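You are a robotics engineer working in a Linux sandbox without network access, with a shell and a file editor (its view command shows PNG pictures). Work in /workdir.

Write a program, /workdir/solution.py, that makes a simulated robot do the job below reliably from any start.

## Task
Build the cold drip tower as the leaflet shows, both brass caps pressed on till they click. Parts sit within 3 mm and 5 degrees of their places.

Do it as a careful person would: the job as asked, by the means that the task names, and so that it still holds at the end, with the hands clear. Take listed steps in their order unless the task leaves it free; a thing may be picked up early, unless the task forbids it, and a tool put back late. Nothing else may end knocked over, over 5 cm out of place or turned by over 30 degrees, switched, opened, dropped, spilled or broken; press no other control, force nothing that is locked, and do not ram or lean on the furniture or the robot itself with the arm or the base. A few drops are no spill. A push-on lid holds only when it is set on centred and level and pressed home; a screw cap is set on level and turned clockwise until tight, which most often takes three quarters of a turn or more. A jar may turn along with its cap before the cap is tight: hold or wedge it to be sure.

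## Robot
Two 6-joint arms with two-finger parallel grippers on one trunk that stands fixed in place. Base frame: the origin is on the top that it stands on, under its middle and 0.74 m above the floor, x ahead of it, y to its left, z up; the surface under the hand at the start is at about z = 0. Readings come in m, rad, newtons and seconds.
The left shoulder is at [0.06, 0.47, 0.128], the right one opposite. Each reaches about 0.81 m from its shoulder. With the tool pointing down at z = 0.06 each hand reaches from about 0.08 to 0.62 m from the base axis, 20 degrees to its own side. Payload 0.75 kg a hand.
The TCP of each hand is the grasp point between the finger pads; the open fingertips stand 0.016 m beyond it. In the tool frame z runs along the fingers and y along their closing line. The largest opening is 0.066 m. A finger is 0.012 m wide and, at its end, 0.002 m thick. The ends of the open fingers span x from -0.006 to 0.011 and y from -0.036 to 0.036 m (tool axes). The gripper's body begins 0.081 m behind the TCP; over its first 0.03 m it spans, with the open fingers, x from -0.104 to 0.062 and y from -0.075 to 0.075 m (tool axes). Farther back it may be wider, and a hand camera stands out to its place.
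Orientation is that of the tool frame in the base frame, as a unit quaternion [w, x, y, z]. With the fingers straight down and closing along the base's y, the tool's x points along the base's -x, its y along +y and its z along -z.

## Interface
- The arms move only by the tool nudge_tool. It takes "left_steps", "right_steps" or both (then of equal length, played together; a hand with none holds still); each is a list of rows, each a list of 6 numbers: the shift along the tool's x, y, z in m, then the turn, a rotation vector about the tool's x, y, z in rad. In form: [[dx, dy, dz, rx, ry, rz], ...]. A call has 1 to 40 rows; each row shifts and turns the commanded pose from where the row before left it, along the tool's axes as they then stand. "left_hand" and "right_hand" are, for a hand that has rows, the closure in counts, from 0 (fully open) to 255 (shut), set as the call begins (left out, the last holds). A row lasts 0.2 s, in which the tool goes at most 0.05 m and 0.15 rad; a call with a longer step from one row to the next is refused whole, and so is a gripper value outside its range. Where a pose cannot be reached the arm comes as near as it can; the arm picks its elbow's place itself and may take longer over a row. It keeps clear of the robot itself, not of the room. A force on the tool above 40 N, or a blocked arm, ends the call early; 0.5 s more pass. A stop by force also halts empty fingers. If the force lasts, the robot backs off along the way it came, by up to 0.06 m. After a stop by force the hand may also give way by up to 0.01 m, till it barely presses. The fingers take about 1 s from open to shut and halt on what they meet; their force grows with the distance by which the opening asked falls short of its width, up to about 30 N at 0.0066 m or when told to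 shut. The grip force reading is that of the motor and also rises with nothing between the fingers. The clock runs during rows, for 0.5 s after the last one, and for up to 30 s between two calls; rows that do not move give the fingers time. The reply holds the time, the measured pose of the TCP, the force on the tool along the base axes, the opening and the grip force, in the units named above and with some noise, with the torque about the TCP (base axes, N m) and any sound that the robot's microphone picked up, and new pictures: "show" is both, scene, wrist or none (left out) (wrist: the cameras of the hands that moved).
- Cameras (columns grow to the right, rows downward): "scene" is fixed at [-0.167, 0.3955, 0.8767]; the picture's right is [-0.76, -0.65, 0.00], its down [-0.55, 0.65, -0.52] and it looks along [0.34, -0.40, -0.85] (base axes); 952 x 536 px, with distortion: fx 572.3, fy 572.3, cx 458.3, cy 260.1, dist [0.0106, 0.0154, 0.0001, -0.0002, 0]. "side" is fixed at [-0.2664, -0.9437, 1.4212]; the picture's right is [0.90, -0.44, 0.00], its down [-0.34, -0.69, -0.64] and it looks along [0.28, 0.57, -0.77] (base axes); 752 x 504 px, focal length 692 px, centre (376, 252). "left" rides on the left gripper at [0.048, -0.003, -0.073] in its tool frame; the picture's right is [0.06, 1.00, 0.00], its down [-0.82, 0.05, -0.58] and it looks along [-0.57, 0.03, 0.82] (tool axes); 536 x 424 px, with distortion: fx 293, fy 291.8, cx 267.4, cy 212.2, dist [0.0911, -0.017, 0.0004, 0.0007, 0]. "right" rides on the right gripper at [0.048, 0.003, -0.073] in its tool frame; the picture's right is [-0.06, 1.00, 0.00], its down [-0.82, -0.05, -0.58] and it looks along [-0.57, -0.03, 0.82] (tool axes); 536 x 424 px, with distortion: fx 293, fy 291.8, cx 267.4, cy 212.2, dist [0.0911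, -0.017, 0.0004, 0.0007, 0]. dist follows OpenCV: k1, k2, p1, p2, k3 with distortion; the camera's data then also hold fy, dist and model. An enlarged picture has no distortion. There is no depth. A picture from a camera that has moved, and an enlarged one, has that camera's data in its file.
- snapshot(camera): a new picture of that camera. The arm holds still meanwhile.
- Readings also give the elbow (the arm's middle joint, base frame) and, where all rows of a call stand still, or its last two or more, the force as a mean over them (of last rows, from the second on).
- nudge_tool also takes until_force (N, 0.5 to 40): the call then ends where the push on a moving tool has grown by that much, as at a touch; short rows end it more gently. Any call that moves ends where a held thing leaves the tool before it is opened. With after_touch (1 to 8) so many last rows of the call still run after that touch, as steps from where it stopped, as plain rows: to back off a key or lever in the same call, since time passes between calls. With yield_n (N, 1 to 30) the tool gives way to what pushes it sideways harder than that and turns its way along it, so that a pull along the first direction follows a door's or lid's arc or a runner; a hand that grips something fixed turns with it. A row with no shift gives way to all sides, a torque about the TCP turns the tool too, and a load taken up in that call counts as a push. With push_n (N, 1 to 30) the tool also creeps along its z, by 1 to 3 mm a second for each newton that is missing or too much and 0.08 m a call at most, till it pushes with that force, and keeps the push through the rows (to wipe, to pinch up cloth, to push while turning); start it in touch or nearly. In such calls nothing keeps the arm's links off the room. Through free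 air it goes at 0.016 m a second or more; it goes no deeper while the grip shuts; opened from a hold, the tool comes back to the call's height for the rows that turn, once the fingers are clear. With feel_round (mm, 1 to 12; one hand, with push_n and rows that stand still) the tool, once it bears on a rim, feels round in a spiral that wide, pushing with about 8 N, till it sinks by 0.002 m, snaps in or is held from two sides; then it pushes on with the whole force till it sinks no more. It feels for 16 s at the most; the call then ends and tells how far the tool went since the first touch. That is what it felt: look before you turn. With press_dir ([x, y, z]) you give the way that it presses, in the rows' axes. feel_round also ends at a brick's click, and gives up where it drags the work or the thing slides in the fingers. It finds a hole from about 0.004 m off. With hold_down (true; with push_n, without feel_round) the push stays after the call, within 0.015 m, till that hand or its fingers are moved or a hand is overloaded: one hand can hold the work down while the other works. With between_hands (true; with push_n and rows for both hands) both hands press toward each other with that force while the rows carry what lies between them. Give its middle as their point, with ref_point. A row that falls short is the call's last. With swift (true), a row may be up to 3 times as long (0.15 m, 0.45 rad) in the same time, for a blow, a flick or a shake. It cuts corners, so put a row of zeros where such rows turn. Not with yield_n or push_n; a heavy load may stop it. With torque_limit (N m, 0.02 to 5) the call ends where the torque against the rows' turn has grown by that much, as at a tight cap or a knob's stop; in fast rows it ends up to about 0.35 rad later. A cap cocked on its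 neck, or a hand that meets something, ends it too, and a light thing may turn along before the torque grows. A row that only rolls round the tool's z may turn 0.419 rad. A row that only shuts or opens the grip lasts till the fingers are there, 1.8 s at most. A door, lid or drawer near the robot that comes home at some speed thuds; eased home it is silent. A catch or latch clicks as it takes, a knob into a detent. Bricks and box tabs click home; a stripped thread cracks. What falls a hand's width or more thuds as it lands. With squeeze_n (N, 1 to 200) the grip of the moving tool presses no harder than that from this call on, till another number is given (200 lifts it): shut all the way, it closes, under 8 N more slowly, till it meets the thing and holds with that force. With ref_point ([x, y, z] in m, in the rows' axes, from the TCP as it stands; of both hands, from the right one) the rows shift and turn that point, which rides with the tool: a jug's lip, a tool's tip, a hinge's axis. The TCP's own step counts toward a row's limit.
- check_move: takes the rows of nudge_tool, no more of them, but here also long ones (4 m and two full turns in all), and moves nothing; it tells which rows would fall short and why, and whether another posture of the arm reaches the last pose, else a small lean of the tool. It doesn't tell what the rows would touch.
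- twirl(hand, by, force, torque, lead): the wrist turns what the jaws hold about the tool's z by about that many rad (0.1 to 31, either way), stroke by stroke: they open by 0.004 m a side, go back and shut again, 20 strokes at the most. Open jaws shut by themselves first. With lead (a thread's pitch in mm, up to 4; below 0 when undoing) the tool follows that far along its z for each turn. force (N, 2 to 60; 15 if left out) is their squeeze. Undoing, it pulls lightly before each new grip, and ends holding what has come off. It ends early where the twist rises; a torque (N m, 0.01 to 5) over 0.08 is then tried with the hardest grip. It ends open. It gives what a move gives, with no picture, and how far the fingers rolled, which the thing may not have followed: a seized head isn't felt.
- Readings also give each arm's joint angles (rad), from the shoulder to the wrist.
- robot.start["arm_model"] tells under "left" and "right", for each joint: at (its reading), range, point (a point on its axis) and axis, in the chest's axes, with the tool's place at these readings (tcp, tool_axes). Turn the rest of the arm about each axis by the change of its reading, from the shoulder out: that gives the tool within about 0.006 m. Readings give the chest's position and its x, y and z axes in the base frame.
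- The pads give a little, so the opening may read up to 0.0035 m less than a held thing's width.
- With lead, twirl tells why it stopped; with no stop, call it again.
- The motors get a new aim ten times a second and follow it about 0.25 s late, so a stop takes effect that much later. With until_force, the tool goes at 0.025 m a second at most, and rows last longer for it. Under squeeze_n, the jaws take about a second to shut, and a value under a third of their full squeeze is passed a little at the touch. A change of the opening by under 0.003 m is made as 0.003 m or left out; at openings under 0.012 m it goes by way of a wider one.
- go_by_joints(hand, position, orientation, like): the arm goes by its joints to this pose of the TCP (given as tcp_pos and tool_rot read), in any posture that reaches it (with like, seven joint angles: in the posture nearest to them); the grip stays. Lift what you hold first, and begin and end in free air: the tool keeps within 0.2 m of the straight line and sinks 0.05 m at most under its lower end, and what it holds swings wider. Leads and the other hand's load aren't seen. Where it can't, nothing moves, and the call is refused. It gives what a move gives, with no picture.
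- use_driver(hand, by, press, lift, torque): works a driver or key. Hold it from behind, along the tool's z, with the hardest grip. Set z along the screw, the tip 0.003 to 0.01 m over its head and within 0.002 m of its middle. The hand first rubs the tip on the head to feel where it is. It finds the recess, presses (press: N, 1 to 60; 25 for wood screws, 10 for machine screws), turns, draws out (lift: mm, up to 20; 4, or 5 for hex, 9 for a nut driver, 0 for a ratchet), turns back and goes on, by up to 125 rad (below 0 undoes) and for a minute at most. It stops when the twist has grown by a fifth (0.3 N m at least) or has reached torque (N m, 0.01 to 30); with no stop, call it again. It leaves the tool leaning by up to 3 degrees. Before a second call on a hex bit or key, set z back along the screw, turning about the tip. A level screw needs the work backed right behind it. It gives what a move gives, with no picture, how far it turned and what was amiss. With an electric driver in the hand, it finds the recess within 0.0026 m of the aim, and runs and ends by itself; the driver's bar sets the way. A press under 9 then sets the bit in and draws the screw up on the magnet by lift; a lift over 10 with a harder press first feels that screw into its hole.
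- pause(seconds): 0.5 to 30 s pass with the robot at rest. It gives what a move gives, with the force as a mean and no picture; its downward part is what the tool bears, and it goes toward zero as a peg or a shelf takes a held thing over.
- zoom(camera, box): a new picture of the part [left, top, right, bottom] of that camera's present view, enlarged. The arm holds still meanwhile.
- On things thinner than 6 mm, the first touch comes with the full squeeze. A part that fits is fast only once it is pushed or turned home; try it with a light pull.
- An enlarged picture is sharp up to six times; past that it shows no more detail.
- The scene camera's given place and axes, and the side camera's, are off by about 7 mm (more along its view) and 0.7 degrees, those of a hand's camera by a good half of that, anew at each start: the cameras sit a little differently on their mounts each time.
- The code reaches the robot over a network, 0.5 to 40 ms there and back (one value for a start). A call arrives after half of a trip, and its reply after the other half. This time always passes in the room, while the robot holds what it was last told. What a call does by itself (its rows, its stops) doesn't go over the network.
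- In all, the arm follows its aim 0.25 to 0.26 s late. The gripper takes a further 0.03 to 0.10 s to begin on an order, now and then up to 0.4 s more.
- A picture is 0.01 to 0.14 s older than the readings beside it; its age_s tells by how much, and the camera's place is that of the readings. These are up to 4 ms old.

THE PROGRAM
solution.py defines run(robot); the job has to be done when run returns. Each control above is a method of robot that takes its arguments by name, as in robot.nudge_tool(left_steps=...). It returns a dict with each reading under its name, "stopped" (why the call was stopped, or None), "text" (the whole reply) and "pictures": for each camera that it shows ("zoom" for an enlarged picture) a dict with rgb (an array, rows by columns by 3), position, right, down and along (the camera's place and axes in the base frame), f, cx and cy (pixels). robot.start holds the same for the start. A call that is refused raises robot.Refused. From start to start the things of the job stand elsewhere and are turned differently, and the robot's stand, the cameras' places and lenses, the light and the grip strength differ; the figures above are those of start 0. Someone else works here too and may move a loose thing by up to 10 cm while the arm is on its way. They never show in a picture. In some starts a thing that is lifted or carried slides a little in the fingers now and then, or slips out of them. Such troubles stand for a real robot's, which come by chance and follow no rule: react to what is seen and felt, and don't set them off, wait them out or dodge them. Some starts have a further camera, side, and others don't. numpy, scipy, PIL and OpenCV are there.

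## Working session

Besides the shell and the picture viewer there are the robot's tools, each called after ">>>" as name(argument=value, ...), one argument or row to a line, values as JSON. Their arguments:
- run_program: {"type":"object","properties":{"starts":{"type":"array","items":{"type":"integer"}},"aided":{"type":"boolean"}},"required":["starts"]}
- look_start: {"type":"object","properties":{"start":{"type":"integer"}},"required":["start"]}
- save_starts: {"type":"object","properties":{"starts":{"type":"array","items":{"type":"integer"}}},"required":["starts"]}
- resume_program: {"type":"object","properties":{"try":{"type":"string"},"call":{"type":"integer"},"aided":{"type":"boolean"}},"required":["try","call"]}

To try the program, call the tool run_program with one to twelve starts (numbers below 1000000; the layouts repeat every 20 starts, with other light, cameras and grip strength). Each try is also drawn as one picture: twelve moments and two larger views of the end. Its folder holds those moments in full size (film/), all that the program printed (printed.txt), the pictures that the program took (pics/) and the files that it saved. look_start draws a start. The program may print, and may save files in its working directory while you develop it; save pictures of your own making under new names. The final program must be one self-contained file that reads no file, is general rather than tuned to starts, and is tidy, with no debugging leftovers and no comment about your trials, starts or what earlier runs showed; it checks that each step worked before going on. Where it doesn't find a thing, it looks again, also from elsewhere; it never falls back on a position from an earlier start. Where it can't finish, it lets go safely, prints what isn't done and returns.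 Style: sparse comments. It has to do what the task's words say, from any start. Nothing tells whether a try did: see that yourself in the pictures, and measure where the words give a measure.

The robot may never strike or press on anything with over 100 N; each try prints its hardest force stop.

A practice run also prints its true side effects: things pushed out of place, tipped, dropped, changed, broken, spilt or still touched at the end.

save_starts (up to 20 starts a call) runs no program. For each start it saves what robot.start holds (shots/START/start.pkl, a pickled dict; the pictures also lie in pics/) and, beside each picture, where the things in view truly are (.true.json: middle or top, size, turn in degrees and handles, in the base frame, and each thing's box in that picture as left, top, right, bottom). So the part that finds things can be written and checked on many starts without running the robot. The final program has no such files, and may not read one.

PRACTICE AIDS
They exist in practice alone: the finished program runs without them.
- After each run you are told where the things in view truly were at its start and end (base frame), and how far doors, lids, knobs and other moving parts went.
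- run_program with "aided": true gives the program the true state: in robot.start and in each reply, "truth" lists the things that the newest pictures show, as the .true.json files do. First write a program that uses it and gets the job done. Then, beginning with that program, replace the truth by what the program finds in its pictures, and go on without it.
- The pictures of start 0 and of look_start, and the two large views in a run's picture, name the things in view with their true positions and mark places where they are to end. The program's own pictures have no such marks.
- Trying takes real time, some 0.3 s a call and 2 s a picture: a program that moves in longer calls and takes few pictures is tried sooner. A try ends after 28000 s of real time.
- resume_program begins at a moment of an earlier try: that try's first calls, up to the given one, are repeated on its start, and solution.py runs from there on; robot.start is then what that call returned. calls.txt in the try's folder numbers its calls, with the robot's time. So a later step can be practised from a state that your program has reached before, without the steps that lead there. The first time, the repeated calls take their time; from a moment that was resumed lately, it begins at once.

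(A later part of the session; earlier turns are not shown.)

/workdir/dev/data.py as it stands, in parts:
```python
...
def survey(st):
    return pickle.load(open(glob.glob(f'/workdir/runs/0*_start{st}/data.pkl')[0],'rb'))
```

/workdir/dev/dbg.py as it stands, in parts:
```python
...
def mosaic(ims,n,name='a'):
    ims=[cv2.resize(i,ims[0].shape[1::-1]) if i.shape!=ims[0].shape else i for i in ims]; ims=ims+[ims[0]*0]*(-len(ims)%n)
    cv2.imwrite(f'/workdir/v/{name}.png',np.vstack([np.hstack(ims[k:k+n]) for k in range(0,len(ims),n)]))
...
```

```bash
cd /workdir; cat dev/m2.py
```

```text
# Shapes, given in mm from the middle of the underside

class Shape:
    """Turned and boxy solids with the edges that a camera sees of them."""

    def __init__(self, clear=False):
        self.clear = clear
        self.rings, self.walls, self.lines, self.rods, self.slabs = [], [], [], [], []
        self.radius = self.height = 0

    def turned(self, profile, x=0, bore=0, floor=0):
        profile, x, bore, floor = np.array(profile) * MM, x * MM, bore * MM, floor * MM
        self.rings += [(x, r, z) for r, z in profile]
        for (r0, z0), (r1, z1) in zip(profile, profile[1:]):
            if z1 > z0:
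                self.rods.append((x, min(r0, r1), z0, z1, 1))
            if z1 > z0 + 3 * MM:
                self.walls.append((x, r0, z0, r1, z1))
        top = profile[-1, 1]
        if bore:
            self.rings += [(x, bore, floor), (x, bore, top)]
            self.rods.append((x, bore, floor, top, -1))
        self.radius, self.height = max(self.radius, abs(x) + profile[:, 0].max()), max(self.height, top)
        return self

    def slab(self, hx, hy, z0, z1, holes=()):
        hx, hy, z0, z1 = np.array([hx, hy, z0, z1]) * MM
        self.slabs.append((np.array([-hx, -hy, z0]), np.array([hx, hy, z1])))
        corners = [(hx, hy), (-hx, hy), (-hx, -hy), (hx, -hy)]
        for a, b in zip(corners, corners[1:] + corners[:1]):
            edges = [(a + (z0,), b + (z0,)), (a + (z1,), b + (z1,)), (a + (z0,), a + (z1,))]
            self.lines += [e for e in edges if e not in self.lines]
        for x, r in np.array(holes).reshape(-1, 2) * MM:
            self.rings += [(x, r, z0), (x, r, z1)]
            self.rods.append((x, r, z0, z1, -1))
        self.radius, self.height = max(self.radius, np.hypot(hx, hy)), max(self.height, z1)
        return self

    @property
    def middle(self):
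        return UP * self.height / 2

    @property
    def bulk(self):
        return np.hypot(self.radius, self.height / 2)

    def outline(self, eye, step):
        """Points on the edges as seen from eye, their directions and the number of their edge."""
        segments = list(self.lines)
        for x, r0, z0, r1, z1 in self.walls:
            d, r = np.hypot(eye[0] - x, eye[1]), r0 + (r1 - r0) * (eye[2] - z0) / (z1 - z0)
            if abs(r) < 0.97 * d:
                for a in np.arctan2(eye[1], eye[0] - x) + np.array([1, -1]) * np.arccos(r / d):
                    c, s = np.cos(a), np.sin(a)
                    segments.append(((x + r0 * c, r0 * s, z0), (x + r1 * c, r1 * s, z1)))
        rings, segments = np.reshape(self.rings, (-1, 3)), np.reshape(segments, (-1, 2, 3))
        spans = segments[:, 1] - segments[:, 0]
        counts = np.r_[np.maximum(2 * np.pi * rings[:, 1] // step, 6), norm(spans, axis=1) // step + 1].astype(int)
        edge = np.repeat(np.arange(len(counts)), counts)
        t = (np.arange(len(edge)) - (np.cumsum(counts) - counts)[edge] + 0.5) / counts[edge]
        curved = edge < len(rings)
        (x, r, z), a, k = rings[edge[curved]].T, 2 * np.pi * t[curved], edge[~curved] - len(rings)
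        points = np.r_[np.c_[x + r * np.cos(a), r * np.sin(a), z], segments[k, 0] + t[~curved, None] * spans[k]]
        return points, np.r_[np.c_[-np.sin(a), np.cos(a), 0 * a], spans[k] / norm(spans[k], axis=1)[:, None]], edge

    def hides(self, eye, X):
        ray = np.where(abs(X - eye) < 1e-9, 1e-9, X - eye)
        inside, skin = np.zeros(len(X)), 0.15 * MM
        for low, high in self.slabs:
            a, b = (low + skin - eye) / ray, (high - skin - eye) / ray
            inside += np.maximum(0, np.maximum(a, b).min(1).clip(0, 1) - np.minimum(a, b).max(1).clip(0, 1))
        if self.rods:
            x, r, z0, z1, sign = np.array(self.rods).T[..., None]
            flat = ray[:, 0] ** 2 + ray[:, 1] ** 2
            mid = -(ray[:, 0] * (eye[0] - x) + ray[:, 1] * eye[1]) / flat
            half = np.sqrt(np.maximum(0, mid ** 2 - ((eye[0] - x) ** 2 + eye[1] ** 2 - (r - sign * skin) ** 2) / flat))
            a, b = (z0 + sign * skin - eye[2]) / ray[:, 2], (z1 - sign * skin - eye[2]) / ray[:, 2]
            enter, leave = np.maximum(np.minimum(a, b), mid - half), np.minimum(np.maximum(a, b), mid + half)
            inside += (sign * np.maximum(0, leave.clip(0, 1) - enter.clip(0, 1))).sum(0)
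        return inside * norm(ray, axis=1) > 0.4 * MM

    def distance(self, X):
        """Distance of points from the solid, with its holes filled."""
        d = np.full(X.shape[:-1], 1.0)
        for low, high in self.slabs:
            out = np.maximum(low - X, X - high)
            d = np.minimum(d, norm(np.maximum(out, 0), axis=-1) + np.minimum(out.max(-1), 0))
        for x, r, z0, z1, sign in self.rods:
            if sign > 0:
                a, b = np.hypot(X[..., 0] - x, X[..., 1]) - r, np.maximum(z0 - X[..., 2], X[..., 2] - z1)
                d = np.minimum(d, np.hypot(np.maximum(a, 0), np.maximum(b, 0)) + np.minimum(np.maximum(a, b), 0))
        return d


def pin(z, length):
    return [(4, z), (4, z + length - 1.8), (2.2, z + length)]


def lid(radius, plug, hole):
    return Shape().turned([(plug, 0), (plug, 6), (radius, 6), (radius, 12.5), (radius - 1.5, 14)], bore=hole)


SHAPES = {
    'base': Shape().slab(100, 50, 0, 12).slab(100, 50, 12, 18, [(0, 28.75)])
                   .turned(pin(18, 15), 72).turned(pin(18, 15), -72),
    'deck': Shape().slab(88, 28, 0, 10, [(0, 18.7), (72, 4.6), (-72, 4.6)]),
    'dark post': Shape().turned([(11, 0), (11, 84)] + pin(84, 23)),
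    'pale post': Shape().turned([(11, 0), (11, 70)] + pin(70, 23)),
    'white lid': lid(23, 18, 7),
    'black lid': lid(24, 20.5, 5.5),
    'blue lid': lid(29, 25, 8),
    'cap': Shape().turned([(10, 0), (10, 16), (5, 22)]),
    'plunger': Shape().turned([(20.5, 0), (20.5, 3)] + pin(3, 51)),
    'needle': Shape().turned([(3.5, 0), (3.5, 8), (12, 8), (12, 12), (3, 12), (3, 68), (6.5, 68), (6.5, 80.2), (4.7, 82)]),
    'carafe': Shape(True).turned([(28, 0), (28, 42), (22, 53), (22, 60)]),
    'chamber': Shape(True).turned([(18, 0), (18, 10), (24, 10), (24, 54)]),
    'glass': Shape(True).turned([(18, 0), (18, 10), (21, 10), (29, 22), (29, 60)]),
    'board': Shape().slab(134, 125, 0, 10),
}
OPEN = 66 * MM
BODY = grid([-104, 62], [-75, 75], [-160, -81]) * MM


def finger(opening, sign, back):
    """Corners of a finger's cross sections, at these distances behind its tip."""
    back = np.array(back)[:, None, None]
    corners = np.array([[8.5, 1.9, 16], [8.5, 0, 16], [-1.4, 0, 16], [-1.4, 1.9, 16]]) * MM + [0, opening / 2, 0]
    flare = np.array([[0.2, 0.44, -1], [0.2, 0.1, -1], [-0.37, 0.1, -1], [-0.37, 0.44, -1]])
    return (corners + back * flare) * [1, sign, 1]


def finger_edges(opening):
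    shape = Shape()
    for sign in (1, -1):
        tip, near, far = finger(opening, sign, [0, 2 * MM, 48 * MM])
        shape.lines += [(near[0], far[0]), (near[2], far[2]), (tip[1], tip[2])]
    shape.radius = 0.1
    return shape


def mount(side):
    axes = np.c_[[-0.06 * side, 1, 0.001], [-0.817, -0.049 * side, -0.575], [-0.574, -0.035 * side, 0.818]]
    return pose([0.048, 0.003 * side, -0.073], Rotation.from_matrix(axes).as_matrix())


# Pictures

OPPONENT = np.array([[0.33, 0.34, 0.33], [1.5, -1.5, 0], [0.5, 0.5, -1]], np.float32)
DIRECTIONS = 8


class View:
    """A hand camera's picture, with the stance of both arms when it was taken."""

    def __init__(self, hand, picture, stance):
        self.hand, self.stance = hand, stance
        self.f, self.centre = picture['f'], np.array([picture['cx'], picture['cy']])
        self.rgb = np.ascontiguousarray(picture['rgb'])
        self.size = np.array(self.rgb.shape[1::-1])
        whole = np.ones(self.rgb.shape[:2], np.uint8)
        if 'dist' in picture:
            K, square = [np.array([[self.f, 0, picture['cx']], [0, fy, picture['cy']], [0, 0, 1]])
                         for fy in (picture['fy'], self.f)]
            maps = cv2.initUndistortRectifyMap(K, np.array(picture['dist'], float), None, square,
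                                               tuple(self.size), cv2.CV_32FC1)
            self.rgb, whole = cv2.remap(self.rgb, *maps, cv2.INTER_CUBIC), cv2.remap(whole, *maps, cv2.INTER_NEAREST)
        self.whole = cv2.erode(whole, np.ones((9, 9), np.uint8), borderType=cv2.BORDER_CONSTANT, borderValue=0) > 0
        self.free = self.whole
        image = cv2.GaussianBlur(self.rgb.astype(np.float32), (0, 0), 0.8) @ OPPONENT.T
        self.slope = (4 * np.dstack([cv2.Sobel(image, -1, 1, 0), cv2.Sobel(image, -1, 0, 1)])).astype(np.int16)
        self.light = (cv2.GaussianBlur(image[..., 0], (0, 0), 3) / 1.2 + 20).astype(np.uint8)
        self.evidence = None

    def project(self, X):
        return X[..., :2] / np.maximum(X[..., 2:], 5 * MM) * self.f + self.centre

    def index(self, u, step=1):
        i = (u + 0.5).astype(np.int32)
        return i[..., 1].clip(0, self.size[1] - 1) // step, i[..., 0].clip(0, self.size[0] - 1) // step

    def blank(self, solids):
        """Leaves out what these convex solids cover; their corners are in camera axes."""
        covered = np.zeros(self.whole.shape, np.uint8)
        for corners in solids:
            corners = corners[corners[:, 2] > 8 * MM]
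            if len(corners) > 2:
                cv2.fillConvexPoly(covered, cv2.convexHull(self.project(corners).round().astype(np.int32)), 1)
        self.free = self.whole & (cv2.dilate(covered, np.ones((9, 9), np.uint8)) == 0)
        self.evidence = None

    def peaks(self, u, n, reach):
        """Offsets and strengths of the three clearest edges across each outline point."""
        s, t = np.arange(-reach - 0.5, reach + 0.6, 0.5), n[:, ::-1] * [1, -1]
        line = u[:, None] + s[:, None] * n[:, None]
        g = sum(cv2.remap(self.slope, (line + k * t[:, None]).astype(np.float32), None, cv2.INTER_LINEAR) / 96
                for k in (-1.5, 0, 1.5))
        across, along = [norm(g[..., :3] * d[:, None, :1] + g[..., 3:] * d[:, None, 1:], axis=-1) for d in (n, t)]
        a, b, c = across[:, :-2], across[:, 1:-1], across[:, 2:]
        peak = (b > a) & (b >= c)
        offset = s[1:-1] + peak * 0.25 * (a - c) / np.minimum(a - 2 * b + c, -1e-6)
        strength = peak * np.maximum(b - 1.5 * along[:, 1:-1], 0) / self.light[self.index(u)][:, None]
        best = np.argsort(-strength, axis=1)[:, :3]
        return np.take_along_axis(offset, best, 1), np.take_along_axis(strength, best, 1)

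    def edge_maps(self):
        """How much an edge of each direction stands out near each pixel: roughly and closely."""
        if self.evidence is None:
            g = self.slope.astype(np.float32)
            xx, xy, yy = [cv2.GaussianBlur((a * b).sum(-1), (0, 0), 0.8) / (32.0 * self.light) ** 2
                          for a, b in ((g[..., :3], g[..., :3]), (g[..., :3], g[..., 3:]), (g[..., 3:], g[..., 3:]))]
            rough, close, half = [], [], tuple((self.size + 1) // 2)
            for angle in np.arange(DIRECTIONS) * 2 * np.pi / DIRECTIONS:
                lean = (xx - yy) / 2 * np.float32(np.cos(angle)) + xy * np.float32(np.sin(angle))
                e = np.maximum(np.sqrt(abs((xx + yy) / 2 + lean)) - np.sqrt(abs((xx + yy) / 2 - lean)), 0)
                e = self.whole * e / (e + 0.03)
                small = cv2.resize(e, half, interpolation=cv2.INTER_AREA)
                wide = cv2.GaussianBlur(cv2.dilate(small, np.ones((3, 3), np.uint8)), (0, 0), 1.2)
                rough.append(wide - cv2.blur(wide, (15, 15)))
                close.append(e - cv2.resize(cv2.blur(small, (9, 9)), tuple(self.size)))
            self.evidence = [(127 * np.array(m)).astype(np.int8) for m in (rough, close)]
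        return self.evidence


class Sight:
    """The outline of a thing as one view should show it."""

    def __init__(self, view, camera, thing, scene, spacing=5):
        self.view, self.thing, self.camera, self.pose = view, thing, camera, scene[thing]
        shape, seen = thing.shape, inv(camera) @ self.pose
        eye, middle = inv(seen)[:3, 3], apply(seen, shape.middle)
        self.range = norm(middle)
        X, D, edge = shape.outline(eye, spacing * max(self.range, 0.06) / view.f)
        Xc = apply(seen, X)
        pixel = view.index(view.project(Xc))
        keep = view.free[pixel]
        if thing.parent == view.hand:
            between = abs(apply(thing.origin, X)[:, 1]) < view.stance[view.hand].opening / 2 + MM
            keep |= view.whole[pixel] & (between | (thing.kind == 'fingers'))
        keep &= Xc[:, 2] > 0.02
        for other, T in scene.items():
            if keep.any() and not other.shape.clear and other.kind != 'fingers':
                c = apply(inv(camera) @ T, other.shape.middle)
                t = np.clip(c @ middle / self.range ** 2, 0, 1)
                if norm(c - t * middle) < other.shape.bulk + shape.bulk:
                    back = inv(T)
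                    keep[keep] = ~other.shape.hides(apply(back, camera[:3, 3]), apply(back @ self.pose, X[keep]))
        self.X, self.edge, Xc = X[keep], edge[keep], Xc[keep]
        self.u = view.project(Xc)
        t = view.project(Xc + 1e-4 * D[keep] @ seen[:3, :3].T) - self.u
        self.n = t[:, ::-1] * [-1, 1] / (norm(t, axis=1, keepdims=True) + 1e-12)
        g = np.c_[self.n, -(self.n * Xc[:, :2]).sum(1) / Xc[:, 2]] / Xc[:, 2:] * view.f @ seen[:3, :3]
        self.J = np.c_[g, np.cross(self.X, g)]
        self.support = 0

    def measure(self, reach):
        self.offsets, strength = self.view.peaks(self.u, self.n, reach)
        self.weights = strength ** 2 / (strength ** 2 + 0.025 ** 2)

    def pull(self, moved, blur):
        """Normal equations for the thing's twist. Each edge may be off as a whole."""
        error = self.offsets - (self.J @ moved)[:, None]
        p = self.weights * np.exp(-0.5 * (error / blur) ** 2)
        self.support = p.max(1).mean()
        p = p / (p.sum(1, keepdims=True) + 0.15) / (0.3 + 0.5 * blur ** 2)
        A = np.c_[self.J, (p * error).sum(1) / (p.sum(1) + 1e-9)]
        weighted, edges = A * p.sum(1)[:, None], self.edge == np.unique(self.edge)[:, None]
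        sums, bias = edges @ weighted, 0.25 ** 2 + (0.15 * MM * self.view.f / self.range) ** 2
        N = A.T @ weighted - sums.T @ (sums / (edges @ p.sum(1) + 1 / bias)[:, None])
        return N[:6, :6], N[:6, 6]

    def rate(self, moves, level, count):
        """Mean edge evidence along the outline, for each of these moves in the base frame."""
        k = np.linspace(0, len(self.X) - 1, min(count, len(self.X))).astype(int)
        direction = np.round(np.arctan2(*self.n[k].T[::-1]) * DIRECTIONS / np.pi).astype(int) % DIRECTIONS
        M = (inv(self.camera) @ moves @ self.pose).astype(np.float32)
        rows, columns = self.view.index(self.view.project(apply(M, self.X[k].astype(np.float32))), 2 - level)
        return self.view.edge_maps()[level][direction, rows, columns].mean(1) / 127


def search(sights, frame, cov, rng, tries=400, rounds=4):
    """The twist of a frame, drawn from cov, that lays the outlines on the pictures' edges."""
    weights = np.sqrt([len(s.X) for s in sights])
    count, root = int(np.clip(300 / len(sights), 30, 120)), np.linalg.cholesky(cov + 1e-14 * np.eye(6))
    z = rng.normal(size=(2 * tries, 6)) * rng.uniform(0.3, 1.3, (2 * tries, 1))
    z[0] = 0
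    for k in range(rounds):
        moves = frame @ twist(z @ root.T) @ inv(frame)
        rating = weights @ [s.rate(moves, int(k >= rounds / 2), count) for s in sights] / weights.sum()
        order = np.argsort(0.002 * (z ** 2).sum(1) - rating)
        best, top = z[order[0]], z[order[:max(24 >> k, 4)]]
        z = top[np.arange(tries) % len(top)]
        steps = rng.normal(size=z.shape) * rng.uniform(0.05, 0.5, (tries, 1)) * 0.6 ** k
        z[len(top):] += steps[len(top):]
    return root @ best, rating[order[0]]


# What is known of the arms and the things, as one Gaussian

class Thing:
    """Its pose is a small twist away from origin, on its parent: a thing, a hand's name or None."""

    def __init__(self, kind, shape=None):
        self.kind, self.shape = kind, shape or SHAPES[kind]
        self.parent, self.origin = None, np.eye(4)


class Stance:
    def __init__(self, q, opening, key):
        self.q, self.opening, self.key = q, opening, key


def spread(shift, turn):
    return np.diag(np.r_[np.broadcast_to(shift, 3) * MM, np.radians(np.broadcast_to(turn, 3))] ** 2)


LOCAL = spread(0.4, 0.07)


class Belief:
    def __init__(self):
        self.span, self.things = {}, []
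        self.x, self.prior, self.P = np.zeros(0), np.zeros(0), np.zeros((0, 0))
        self.rng = np.random.default_rng(0)
        for hand in SIDE:
            sd = np.tile(np.repeat([0.7 * MM, 0.0012], 3), (6, 1))
            sd[0] = np.repeat([4 * MM, 0.007], 3)
            sd[range(6), np.add(AXES, 3)] = [0.01, 0.01, 0.01, 0.04, 0.04, 0.04]
            self.put((hand, 'links'), np.diag(np.r_[sd.ravel(), 0.008, 0.008, 0.008] ** 2))
            self.put((hand, 'mount'), spread([3, 3, 5], 0.3))
            self.put(hand, LOCAL)

    def put(self, key, cov):
        """Adds a group of unknowns, or begins anew with it."""
        if key not in self.span:
            self.span[key] = np.arange(len(cov)) + len(self.x)
            self.x, self.prior, self.P = [np.pad(a, (0, len(cov))) for a in (self.x, self.prior, self.P)]
        i = self.span[key]
        self.x[i] = self.prior[i] = self.P[i] = self.P[:, i] = 0
        self.P[np.ix_(i, i)] = cov

    def drop(self, key):
        keep = np.ones(len(self.x), bool)
        keep[self.span.pop(key)] = False
        self.x, self.prior, self.P = self.x[keep], self.prior[keep], self.P[np.ix_(keep, keep)]
        self.span = {k: np.cumsum(keep)[i] - 1 for k, i in self.span.items()}

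    def loosen(self, key, cov, keep=1.0):
        i = self.span[key]
        self.x[i] *= keep
        self.prior[i] *= keep
        self.P[i] *= keep
        self.P[:, i] *= keep
        self.P[np.ix_(i, i)] += cov

    def set(self, thing, origin, cov, parent=None):
        thing.origin, thing.parent = origin, parent
        self.put(thing, cov)
        if thing not in self.things:
            self.things.append(thing)

    def forget(self, thing):
        self.things.remove(thing)
        self.drop(thing)

    def corrected(self, key, T, W):
        T, W = T @ twist(self.x[self.span[key]]), W.copy()
        W[:, self.span[key]] = adjoint(T)
        return T, W

    def tool(self, hand, q, key=None):
        """True pose of the tool, and how it moves with each unknown."""
        side, i = SIDE[hand], self.span[hand, 'links']
        ideal, errors = links(side, q), twist(self.x[i[:36]].reshape(6, 6))
        T, W = np.eye(4), np.zeros((6, len(self.x)))
        for j, axis in enumerate(AXES):
            step = inv(ideal[j - 1]) @ ideal[j] if j else ideal[0]
            T = T @ pose(step[:3, 3]) @ errors[j]
            W[:, i[6 * j:6 * j + 6]] = adjoint(T)
            if j in (2, 3, 4):
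                lever = ideal[5][:3, 2] if j > 2 else ideal[2][:3, 2]
                load = ideal[j][:3, axis] @ np.cross(UP, lever)
                W[:, i[34 + j]] = adjoint(T)[:, 3 + axis] * load
                T = T @ pose(R=about(axis, self.x[i[34 + j]] * load))
            T = T @ pose(R=step[:3, :3])
        return self.corrected(key or hand, T @ flange(side), W)

    def frames(self, view):
        """Poses of the view's camera and of all things at its time, each with its derivatives."""
        found = {hand: self.tool(hand, s.q, s.key) for hand, s in view.stance.items()}
        found[None] = np.eye(4), np.zeros((6, len(self.x)))
        for thing in sorted(self.things, key=lambda t: isinstance(t.parent, Thing)):
            T, W = found[thing.parent]
            found[thing] = self.corrected(thing, T @ thing.origin, W)
        T, W = found[view.hand]
        return self.corrected((view.hand, 'mount'), T @ mount(SIDE[view.hand]), W), found

    def where(self, thing):
        """Pose of a thing in the base frame, or in the tool's if it is held."""
        T = thing.origin @ twist(self.x[self.span[thing]])
        return self.where(thing.parent) @ T if isinstance(thing.parent, Thing) else T

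    def cover(self, view):
        (camera, _), found = self.frames(view)
        solids = []
        for hand, stance in view.stance.items():
            parts = [finger(stance.opening, s, np.linspace(0, 0.1, 11)).reshape(-1, 3) for s in (1, -1)]
            parts += [BODY] * (hand != view.hand)
            solids += [apply(inv(camera) @ found[hand][0], part) for part in parts]
        view.blank(solids)

    def sights(self, views, things, spacing=5, least=12):
        result = []
        for view in views:
            (camera, W), found = self.frames(view)
            scene = {thing: found[thing][0] for thing in self.things}
            for thing in things:
                c = apply(inv(camera) @ scene[thing], thing.shape.middle)
                margin = view.size / 2 + view.f * thing.shape.bulk / max(c[2] - thing.shape.bulk, 0.01)
                if norm(c) < 0.65 and (abs(view.project(c) - view.size / 2) < margin).all():
                    sight = Sight(view, camera, thing, scene, spacing)
                    sight.A = adjoint(inv(sight.pose)) @ (found[thing][1] - W)
                    result += [sight] * (len(sight.X) >= least)
        return result

    def shake(self, sights, P, A=None, frame=None, **effort):
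        """Moves the estimate to where a rough search finds the outlines."""
        if not sights:
            return 0
        if A is None:
            A, frame = sights[0].A, sights[0].pose
        cov = A @ P @ A.T + spread(0.02, 0.01)
        move, rating = search(sights, frame, cov, self.rng, **effort)
        self.x = self.x + P @ A.T @ np.linalg.solve(cov, move)
        return rating

    def fit(self, views, things, stages=((5, 2.2), (3, 1.2), (2, 0.8))):
        """Fits everything to the edges in these views; returns the covariance and the sights."""
        P, sights = self.P, []
        for reach, blur in stages:
            sights, start = self.sights(views, things), self.x
            for sight in sights:
                sight.measure(reach)
            for _ in range(3 * bool(sights)):
                pulls = [s.pull(s.A @ (self.x - start), blur) for s in sights]
                trust = np.clip([(s.support - 0.15) / 0.15 for s in sights], 0, 1)
                A = np.vstack([s.A for s in sights])
                H = A.T @ np.vstack([w * N @ s.A for w, s, (N, _) in zip(trust, sights, pulls)])
                g = A.T @ np.concatenate([w * b for w, (_, b) in zip(trust, pulls)])
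                P = np.linalg.solve(np.eye(len(g)) + self.P @ H, self.P)
                self.x = self.prior + P @ (g + H @ (self.x - self.prior))
        return (P + P.T) / 2, sights

    def accept(self, P):
        self.prior, self.P = self.x.copy(), P
```

```bash
cd /workdir/dev; cat dbg.py lib.py data.py t22.py e5.py e5b.py
```

```text
NAME={'drip tower base':'base','long dark post':'dark post','short pale post':'pale post','wooden deck':'deck','glass carafe':'carafe','white carafe lid':'white lid','amber coffee chamber':'chamber','filter plunger':'plunger','black chamber lid':'black lid','blue water glass':'glass','drip needle':'needle','blue lid':'blue lid','brass cap':'cap'}
np.set_printoptions(linewidth=200,suppress=True,precision=2)
def truth_pose(t): return pose(np.r_[t['centre'][:2],t['foot_top_z'][0]],about(2,np.radians(t['yaw'])))
def draw(B,view,scale=1.5,things=None):
    im=cv2.resize(np.ascontiguousarray(view.rgb[:,:,::-1]),None,fx=scale,fy=scale,interpolation=cv2.INTER_CUBIC)
    im=(255*(im/255.)**0.75).astype(np.uint8)
    for s in B.sights([view],things or B.things,least=1):
        for p in (s.u+.5)*scale-.5: cv2.circle(im,(int(round(p[0]*8)),int(round(p[1]*8))),5,(0,255,0),-1,cv2.LINE_AA,3)
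    return im
def mosaic(ims,n,name='a'):
    ims=[cv2.resize(i,ims[0].shape[1::-1]) if i.shape!=ims[0].shape else i for i in ims]; ims=ims+[ims[0]*0]*(-len(ims)%n)
    cv2.imwrite(f'/workdir/v/{name}.png',np.vstack([np.hstack(ims[k:k+n]) for k in range(0,len(ims),n)]))
def survey_views(B,D):
    views=[]
    for k,r in enumerate(D):
        stance={h:Stance(read_joints(h,r),r[h+'_width'],(h,k)) for h in SIDE}
        for h in SIDE: B.put((h,k),LOCAL); views.append(View(h,r['pictures'][h],stance))
    return views
import os,glob
os.environ['OMP_NUM_THREADS']='1';os.environ['OPENBLAS_NUM_THREADS']='1'
import pickle,time,sys
_src=''.join(open(f).read() for f in sorted(glob.glob('/workdir/dev/m[0-9].py')))+open('/workdir/dev/dbg.py').read()
open('/workdir/dev/_all.py','w').write(_src) if not os.path.exists('/workdir/dev/_all.py') or open('/workdir/dev/_all.py').read()!=_src else None
from _all import *
import data
cv2.setNumThreads(1)
import pickle,glob
def survey(st):
    return pickle.load(open(glob.glob(f'/workdir/runs/0*_start{st}/data.pkl')[0],'rb'))
from lib import *
def fingers(B,views,h):
    own=[v for v in views if v.hand==h]; v0=own[0]
    rgb=np.sort([v.rgb for v in own],axis=0)[-3]
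    v=View(h,dict(rgb=rgb,f=v0.f,cx=v0.centre[0],cy=v0.centre[1]),v0.stance); v.whole=v.free=v0.whole
    F=Thing('fingers',finger_edges(v.stance[h].opening)); B.set(F,np.eye(4),spread(0.05,0.05),h)
    r=B.shake(B.sights([v],[F]),B.P,tries=1500,rounds=6)
    P,S=B.fit([v],[F]); B.accept(P); im=draw(B,v,0.75,[F]); B.forget(F)
    for v in own: B.cover(v)
    return r,S[0].support,im
if __name__=='__main__':
  ims=[]
  for st in range(20,40):
    s,D=data.survey(st); B=Belief(); t=time.time(); views=survey_views(B,D); t1=time.time()-t
    for h in SIDE:
        r,sup,im=fingers(B,views,h); ims.append(im); i=B.span[h,'mount']
        print(st,h,round(r,2),round(sup,2),B.x[i]*1e3,np.sqrt(np.diag(B.P)[i])*1e3 if st==20 else '',round(t1,1),round(time.time()-t,1))
  mosaic(ims[:12],4)
import os,socket
SURVEY=[(0.37,0.13,0.27,1.5,-0.2),(0.2,0.4,0.2,-0.2,-0.1),(0.17,0.31,0.25,-1.3,-0.1),(0.26,0.17,0.22,-1.4,-0.1),(0.26,0.16,0.2,-1.1,0.4),(0.39,0.19,0.26,-1.8,-0.1),
 (0.41,0.15,0.25,-2.9,-0.2),(0.3,0.32,0.22,-1.9,0.4),(0.33,0.3,0.26,-1.7,-0.1),(0.38,0.47,0.27,-1.9,-0.1),(0.36,0.49,0.21,-1.6,0.0)]
class Arm:
    def __init__(self,h): self.h=h; self.bias=np.zeros((2,6)); self.dir=np.zeros(6)
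    def lag(self,q,d):
        w=fk(self.h,q); r=np.hypot(*(w[:2,3]-w[:2,2]*LT-[0.06,-SIGN[self.h]*0.47]))
        c=np.array([0,-0.055*r,-0.005,0,-0.002,0]); b=np.array([0.002,0.006+0.03*r,0.009,0.003,0.005,0.003])
        return c+d*b+np.where(d>0,self.bias[0],self.bias[1])
def run(robot):
    print(socket.gethostname(),os.cpu_count(),os.path.exists('/workdir/dev/kin.py'),os.getcwd())
    t=time.time(); A=np.random.rand(1000,1000); A@A; print(time.time()-t)
    arms={h:Arm(h) for h in SIGN}; log=[]
    def read(r):
        for h,a in arms.items(): a.q=ik(h,tcp(r,h))
    def sync(h):
        a=arms[h]; T=fk(h,a.q)
        r=robot.go_by_joints(hand=h,position=T[:3,3].tolist(),orientation=np.roll(Rot.from_matrix(T[:3,:3]).as_quat(),1).tolist())
        a.cmd=a.q.copy(); read(r)
    def drive(goals,rest=1,learn=False,**kw):
        ends={};q0={}
        for h,q in goals.items():
            a=arms[h]; d=q-a.q; mv=abs(d)>np.array([.4,.6,.6,2,1.5,4])*1e-3
            a.dir=np.sign(d)*mv; q0[h]=a.q
            ends[h]=np.where(mv,q+a.lag(q,a.dir),a.cmd)
        n=max(len(joint_path(h,arms[h].cmd,e,0.03,0.1)) for h,e in ends.items())
        t=np.linspace(0,1,n); t=t-0.4*np.sin(2*np.pi*t)/(2*np.pi)
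        rows={h:rows_of([fk(h,arms[h].cmd+(e-arms[h].cmd)*s) for s in t])+[[0.]*6]*rest for h,e in ends.items()}
        for k in range(0,n-1+rest,40):
            r=robot.nudge_tool(**{h+'_steps':v[k:k+40] for h,v in rows.items()},**(kw if k+40>=n-1+rest else {}))
        read(r)
        for h,e in ends.items():
            a=arms[h]; a.cmd=e
            log.append((h,goals[h],e,q0[h],a.q,a.dir,learn,{k:v for k,v in r.items() if k!='pictures'}))
            if learn:
                err=e-a.q-a.lag(a.q,a.dir)
                for j in range(6):
                    if a.dir[j]: a.bias[int(a.dir[j]<0),j]+=0.6*err[j]
        if 'reach' in r['text'] or r['stopped']:
            print(r['stopped'],[l for l in r['text'].split('\n') if 'reach' in l])
            for h in ends: sync(h)
        return r
    read(robot.start)
    for h in SIGN: sync(h)
    out=[]
    for x,y,z,az,tilt in SURVEY:
        r=drive({h:ik(h,tool([x,-s*y-0.02*(s>0),z],-s*az,tilt)) for h,s in SIGN.items()},show='wrist')
        out.append(r)
    start={k:v for k,v in robot.start.items() if k!='pictures'}
    pickle.dump((start,out),open('data.pkl','wb'))
    b=np.array(robot.start['truth'][0]['centre']); rng=np.random.default_rng(int(abs(b[1])*1e3))
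    for h,s in SIGN.items():
        home=arms[h].q
        az=np.arctan2(b[1]+s*0.47,b[0]-0.06)
        drive({h:ik(h,tool([b[0],b[1]-s*0.1,0.25],az,0.6))})
        for z in (0.2,0.12):
            p=np.array([b[0],b[1],z])
            for k in range(2):
                p=p+rng.normal(0,0.002,3)
                for it in range(4): drive({h:ik(h,tool(p,az,0.6))},learn=True)
            for k in range(6):
                p=p-[0,0,0.003]; drive({h:ik(h,tool(p,az,0.6))},learn=True)
        drive({h:ik(h,tool([b[0],b[1]-s*0.1,0.25],az,0.6))}); drive({h:home})
    pickle.dump(log,open('log.pkl','wb'))
import os,socket
SURVEY=[(0.37,0.13,0.27,1.5,-0.2),(0.2,0.4,0.2,-0.2,-0.1),(0.17,0.31,0.25,-1.3,-0.1),(0.26,0.17,0.22,-1.4,-0.1),(0.26,0.16,0.2,-1.1,0.4),(0.39,0.19,0.26,-1.8,-0.1),
 (0.41,0.15,0.25,-2.9,-0.2),(0.3,0.32,0.22,-1.9,0.4),(0.33,0.3,0.26,-1.7,-0.1),(0.38,0.47,0.27,-1.9,-0.1),(0.36,0.49,0.21,-1.6,0.0)]
class Arm:
    def __init__(self,h): self.h=h; self.bias=np.zeros((2,6)); self.dir=np.zeros(6)
    def lag(self,q,d):
        w=fk(self.h,q); r=np.hypot(*(w[:2,3]-w[:2,2]*LT-[0.06,-SIGN[self.h]*0.47]))
        c=np.array([0,-0.055*r,-0.005,0,-0.002,0]); b=np.array([0.002,0.006+0.03*r,0.009,0.003,0.005,0.003])
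        return c+d*b+np.where(d>0,self.bias[0],self.bias[1])
def run(robot):
    arms={h:Arm(h) for h in SIGN}; log=[]
    def read(r):
        for h,a in arms.items(): a.q=ik(h,tcp(r,h))
    def sync(h):
        a=arms[h]; T=fk(h,a.q)
        r=robot.go_by_joints(hand=h,position=T[:3,3].tolist(),orientation=np.roll(Rot.from_matrix(T[:3,:3]).as_quat(),1).tolist())
        a.cmd=a.q.copy(); read(r)
    def drive(goals,rest=1,learn=False,**kw):
        ends={};q0={}
        for h,q in goals.items():
            a=arms[h]; d=q-a.q; mv=abs(d)>np.array([.4,.6,.6,2,1.5,4])*1e-3
            a.dir=np.sign(d)*mv; q0[h]=a.q
            ends[h]=np.where(mv,q+a.lag(q,a.dir),a.cmd)
        n=max(len(joint_path(h,arms[h].cmd,e,0.03,0.1)) for h,e in ends.items())
        t=np.linspace(0,1,n); t=t-0.4*np.sin(2*np.pi*t)/(2*np.pi)
        rows={h:rows_of([fk(h,arms[h].cmd+(e-arms[h].cmd)*s) for s in t])+[[0.]*6]*rest for h,e in ends.items()}
        for k in range(0,n-1+rest,40):
            r=robot.nudge_tool(**{h+'_steps':v[k:k+40] for h,v in rows.items()},**(kw if k+40>=n-1+rest else {}))
        read(r)
        for h,e in ends.items():
            a=arms[h]; a.cmd=e
            log.append((h,goals[h],e,q0[h],a.q,a.dir,learn,{k:v for k,v in r.items() if k!='pictures'}))
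            if learn:
                err=e-a.q-a.lag(a.q,a.dir)
                for j in range(6):
                    if a.dir[j]: a.bias[int(a.dir[j]<0),j]+=0.6*err[j]
        if 'reach' in r['text'] or r['stopped']:
            print(r['stopped'],[l for l in r['text'].split('\n') if 'reach' in l])
            for h in ends: sync(h)
        return r
    read(robot.start)
    for h in SIGN: sync(h)
    out=[]
    for x,y,z,az,tilt in SURVEY:
        r=drive({h:ik(h,tool([x,-s*y-0.02*(s>0),z],-s*az,tilt)) for h,s in SIGN.items()},show='wrist')
        out.append(r)
    start={k:v for k,v in robot.start.items() if k!='pictures'}
    pickle.dump((start,out),open('data.pkl','wb'))
```

View /workdir/start0/pics/000_scene.png

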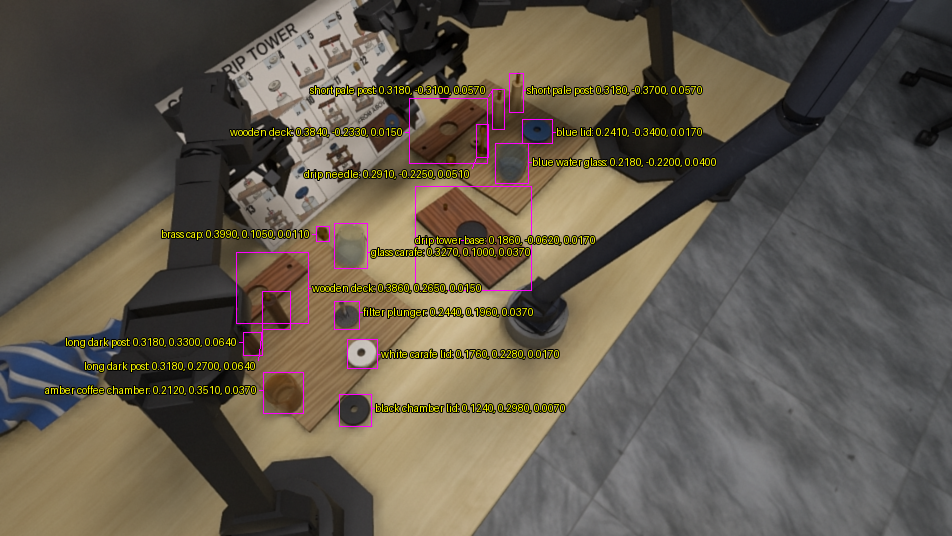

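```bash
cd /workdir; ls v shots/0 shots/0/pics runs | head -80; nproc; free -m; cd dev; python -c "
from lib import *
s,D=data.survey(20)
print(s.keys())
for t in s['truth']: print(t)
print(D[0].keys()); print({k:v for k,v in D[0]['pictures']['left'].items() if k!='rgb'})
"
```

```text
runs:
002_start7
003_start11
003_start3
003_start5
003_start7
004_start3
004_start7
005_start10
005_start17
005_start7
005_start9
006_start17
006_start7
007_start10
007_start7
008_start10
008_start7
009_start20
009_start21
009_start22
009_start23
009_start24
009_start25
009_start26
009_start27
009_start28
009_start29
010_start7
011_start30
011_start31
011_start32
011_start33
011_start34
011_start35
011_start36
011_start37
011_start38
011_start39

shots/0:
pics
start.pkl

shots/0/pics:
000_left.json
000_left.png
000_left.true.json
000_right.json
000_right.png
000_right.true.json
000_scene.json
000_scene.png
000_scene.true.json
000_side.json
000_side.png
000_side.true.json

v:
a.png
b.png
b004_start3.png
b004_start7.png
f0.png
f1.png
f10.png
f11.png
f12.png
f13.png
f14.png
f15.png
f16.png
f17.png
f18.png
f19.png
f2.png
f20.png
f21.png
f22.png
f23.png
2
               total        used        free      shared  buff/cache   available
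Mem:            3984         359        3249          13         598        3625
Swap:              0           0           0
dict_keys(['stopped', 'text', 'clock', 'left_tcp_pos', 'left_tool_rot', 'left_ft_force', 'left_moment', 'left_width', 'left_finger_force', 'left_joint angles', 'left_elbow', 'right_tcp_pos', 'right_tool_rot', 'right_ft_force', 'right_moment', 'right_width', 'right_finger_force', 'right_joint angles', 'right_elbow', 'chest position', 'chest axes', 'truth', 'arm_model'])
{'name': 'drip tower base', 'centre': [0.186, -0.062, 0.017], 'size': [0.2, 0.1, 0.033], 'yaw': -9.0, 'tilt': 0, 'foot_top_z': [0.0, 0.033]}
{'name': 'long dark post', 'centre': [0.318, 0.33, 0.064], 'size': [0.022, 0.022, 0.107], 'yaw': -90.0, 'tilt': 0, 'foot_top_z': [0.01, 0.117]}
{'name': 'short pale post', 'centre': [0.318, -0.31, 0.057], 'size': [0.022, 0.022, 0.093], 'yaw': -90.0, 'tilt': 0, 'foot_top_z': [0.01, 0.103]}
{'name': 'wooden deck', 'centre': [0.386, 0.265, 0.015], 'size': [0.176, 0.056, 0.01], 'yaw': -90.0, 'tilt': 0, 'foot_top_z': [0.01, 0.02]}
{'name': 'long dark post', 'centre': [0.318, 0.27, 0.064], 'size': [0.022, 0.022, 0.107], 'yaw': -90.0, 'tilt': 0, 'foot_top_z': [0.01, 0.117]}
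{'name': 'short pale post', 'centre': [0.318, -0.37, 0.057], 'size': [0.022, 0.022, 0.093], 'yaw': -90.0, 'tilt': 0, 'foot_top_z': [0.01, 0.103]}
{'name': 'wooden deck', 'centre': [0.384, -0.233, 0.015], 'size': [0.176, 0.056, 0.01], 'yaw': 88.0, 'tilt': 0, 'foot_top_z': [0.01, 0.02]}
{'name': 'glass carafe', 'centre': [0.327, 0.099, 0.037], 'size': [0.056, 0.056, 0.06], 'yaw': 5.0, 'tilt': 17, 'foot_top_z': [-0.001, 0.074]}
{'name': 'white carafe lid', 'centre': [0.176, 0.228, 0.017], 'size': [0.046, 0.046, 0.014], 'yaw': 79.0, 'tilt': 0, 'foot_top_z': [0.01, 0.024]}
{'name': 'amber coffee chamber', 'centre': [0.212, 0.351, 0.037], 'size': [0.048, 0.048, 0.054], 'yaw': 123.0, 'tilt': 0, 'foot_top_z': [0.01, 0.064]}
{'name': 'filter plunger', 'centre': [0.244, 0.196, 0.037], 'size': [0.041, 0.041, 0.054], 'yaw': -97.0, 'tilt': 0, 'foot_top_z': [0.01, 0.064]}
{'name': 'black chamber lid', 'centre': [0.124, 0.298, 0.007], 'size': [0.048, 0.048, 0.014], 'yaw': -166.0, 'tilt': 0, 'foot_top_z': [0.0, 0.014]}
{'name': 'blue water glass', 'centre': [0.218, -0.22, 0.04], 'size': [0.058, 0.058, 0.06], 'yaw': -90.0, 'tilt': 0, 'foot_top_z': [0.01, 0.07]}
{'name': 'drip needle', 'centre': [0.291, -0.225, 0.051], 'size': [0.024, 0.024, 0.082], 'yaw': -32.0, 'tilt': 0, 'foot_top_z': [0.01, 0.092]}
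{'name': 'blue lid', 'centre': [0.241, -0.34, 0.017], 'size': [0.058, 0.058, 0.014], 'yaw': -90.0, 'tilt': 0, 'foot_top_z': [0.01, 0.024]}
{'name': 'brass cap', 'centre': [0.399, 0.105, 0.011], 'size': [0.02, 0.02, 0.022], 'yaw': 115.0, 'tilt': 0, 'foot_top_z': [0.0, 0.022]}
dict_keys(['stopped', 'text', 'clock', 'left_tcp_pos', 'left_tool_rot', 'left_ft_force', 'left_moment', 'left_width', 'left_finger_force', 'left_joint angles', 'left_elbow', 'right_tcp_pos', 'right_tool_rot', 'right_ft_force', 'right_moment', 'right_width', 'right_finger_force', 'right_joint angles', 'right_elbow', "left joints allow a turn about the tool's z of", "right joints allow a turn about the tool's z of", 'chest position', 'chest axes', 'truth', 'pictures'])
{'position': array([0.37, 0.1 , 0.35]), 'right': array([-1.  ,  0.01,  0.01]), 'down': array([0.01, 0.92, 0.4 ]), 'along': array([-0.01,  0.4 , -0.92]), 'f': 293.0, 'cx': 267.4, 'cy': 212.2, 'fy': 291.8, 'dist': array([ 0.09, -0.02,  0.  ,  0.  ,  0.  ]), 'model': 'radial', 'age_s': 0.049}
```

```bash
cd /workdir/dev; cat > t23.py <<'E'
from lib import *
st=int(sys.argv[1]); h=sys.argv[2]
s,D=data.survey(st)
mosaic([cv2.resize(r['pictures'][h]['rgb'][:,:,::-1],None,fx=.85,fy=.85,interpolation=cv2.INTER_AREA) for r in D],4)
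E
python t23.py 22 left
```

```text
(no output)
```

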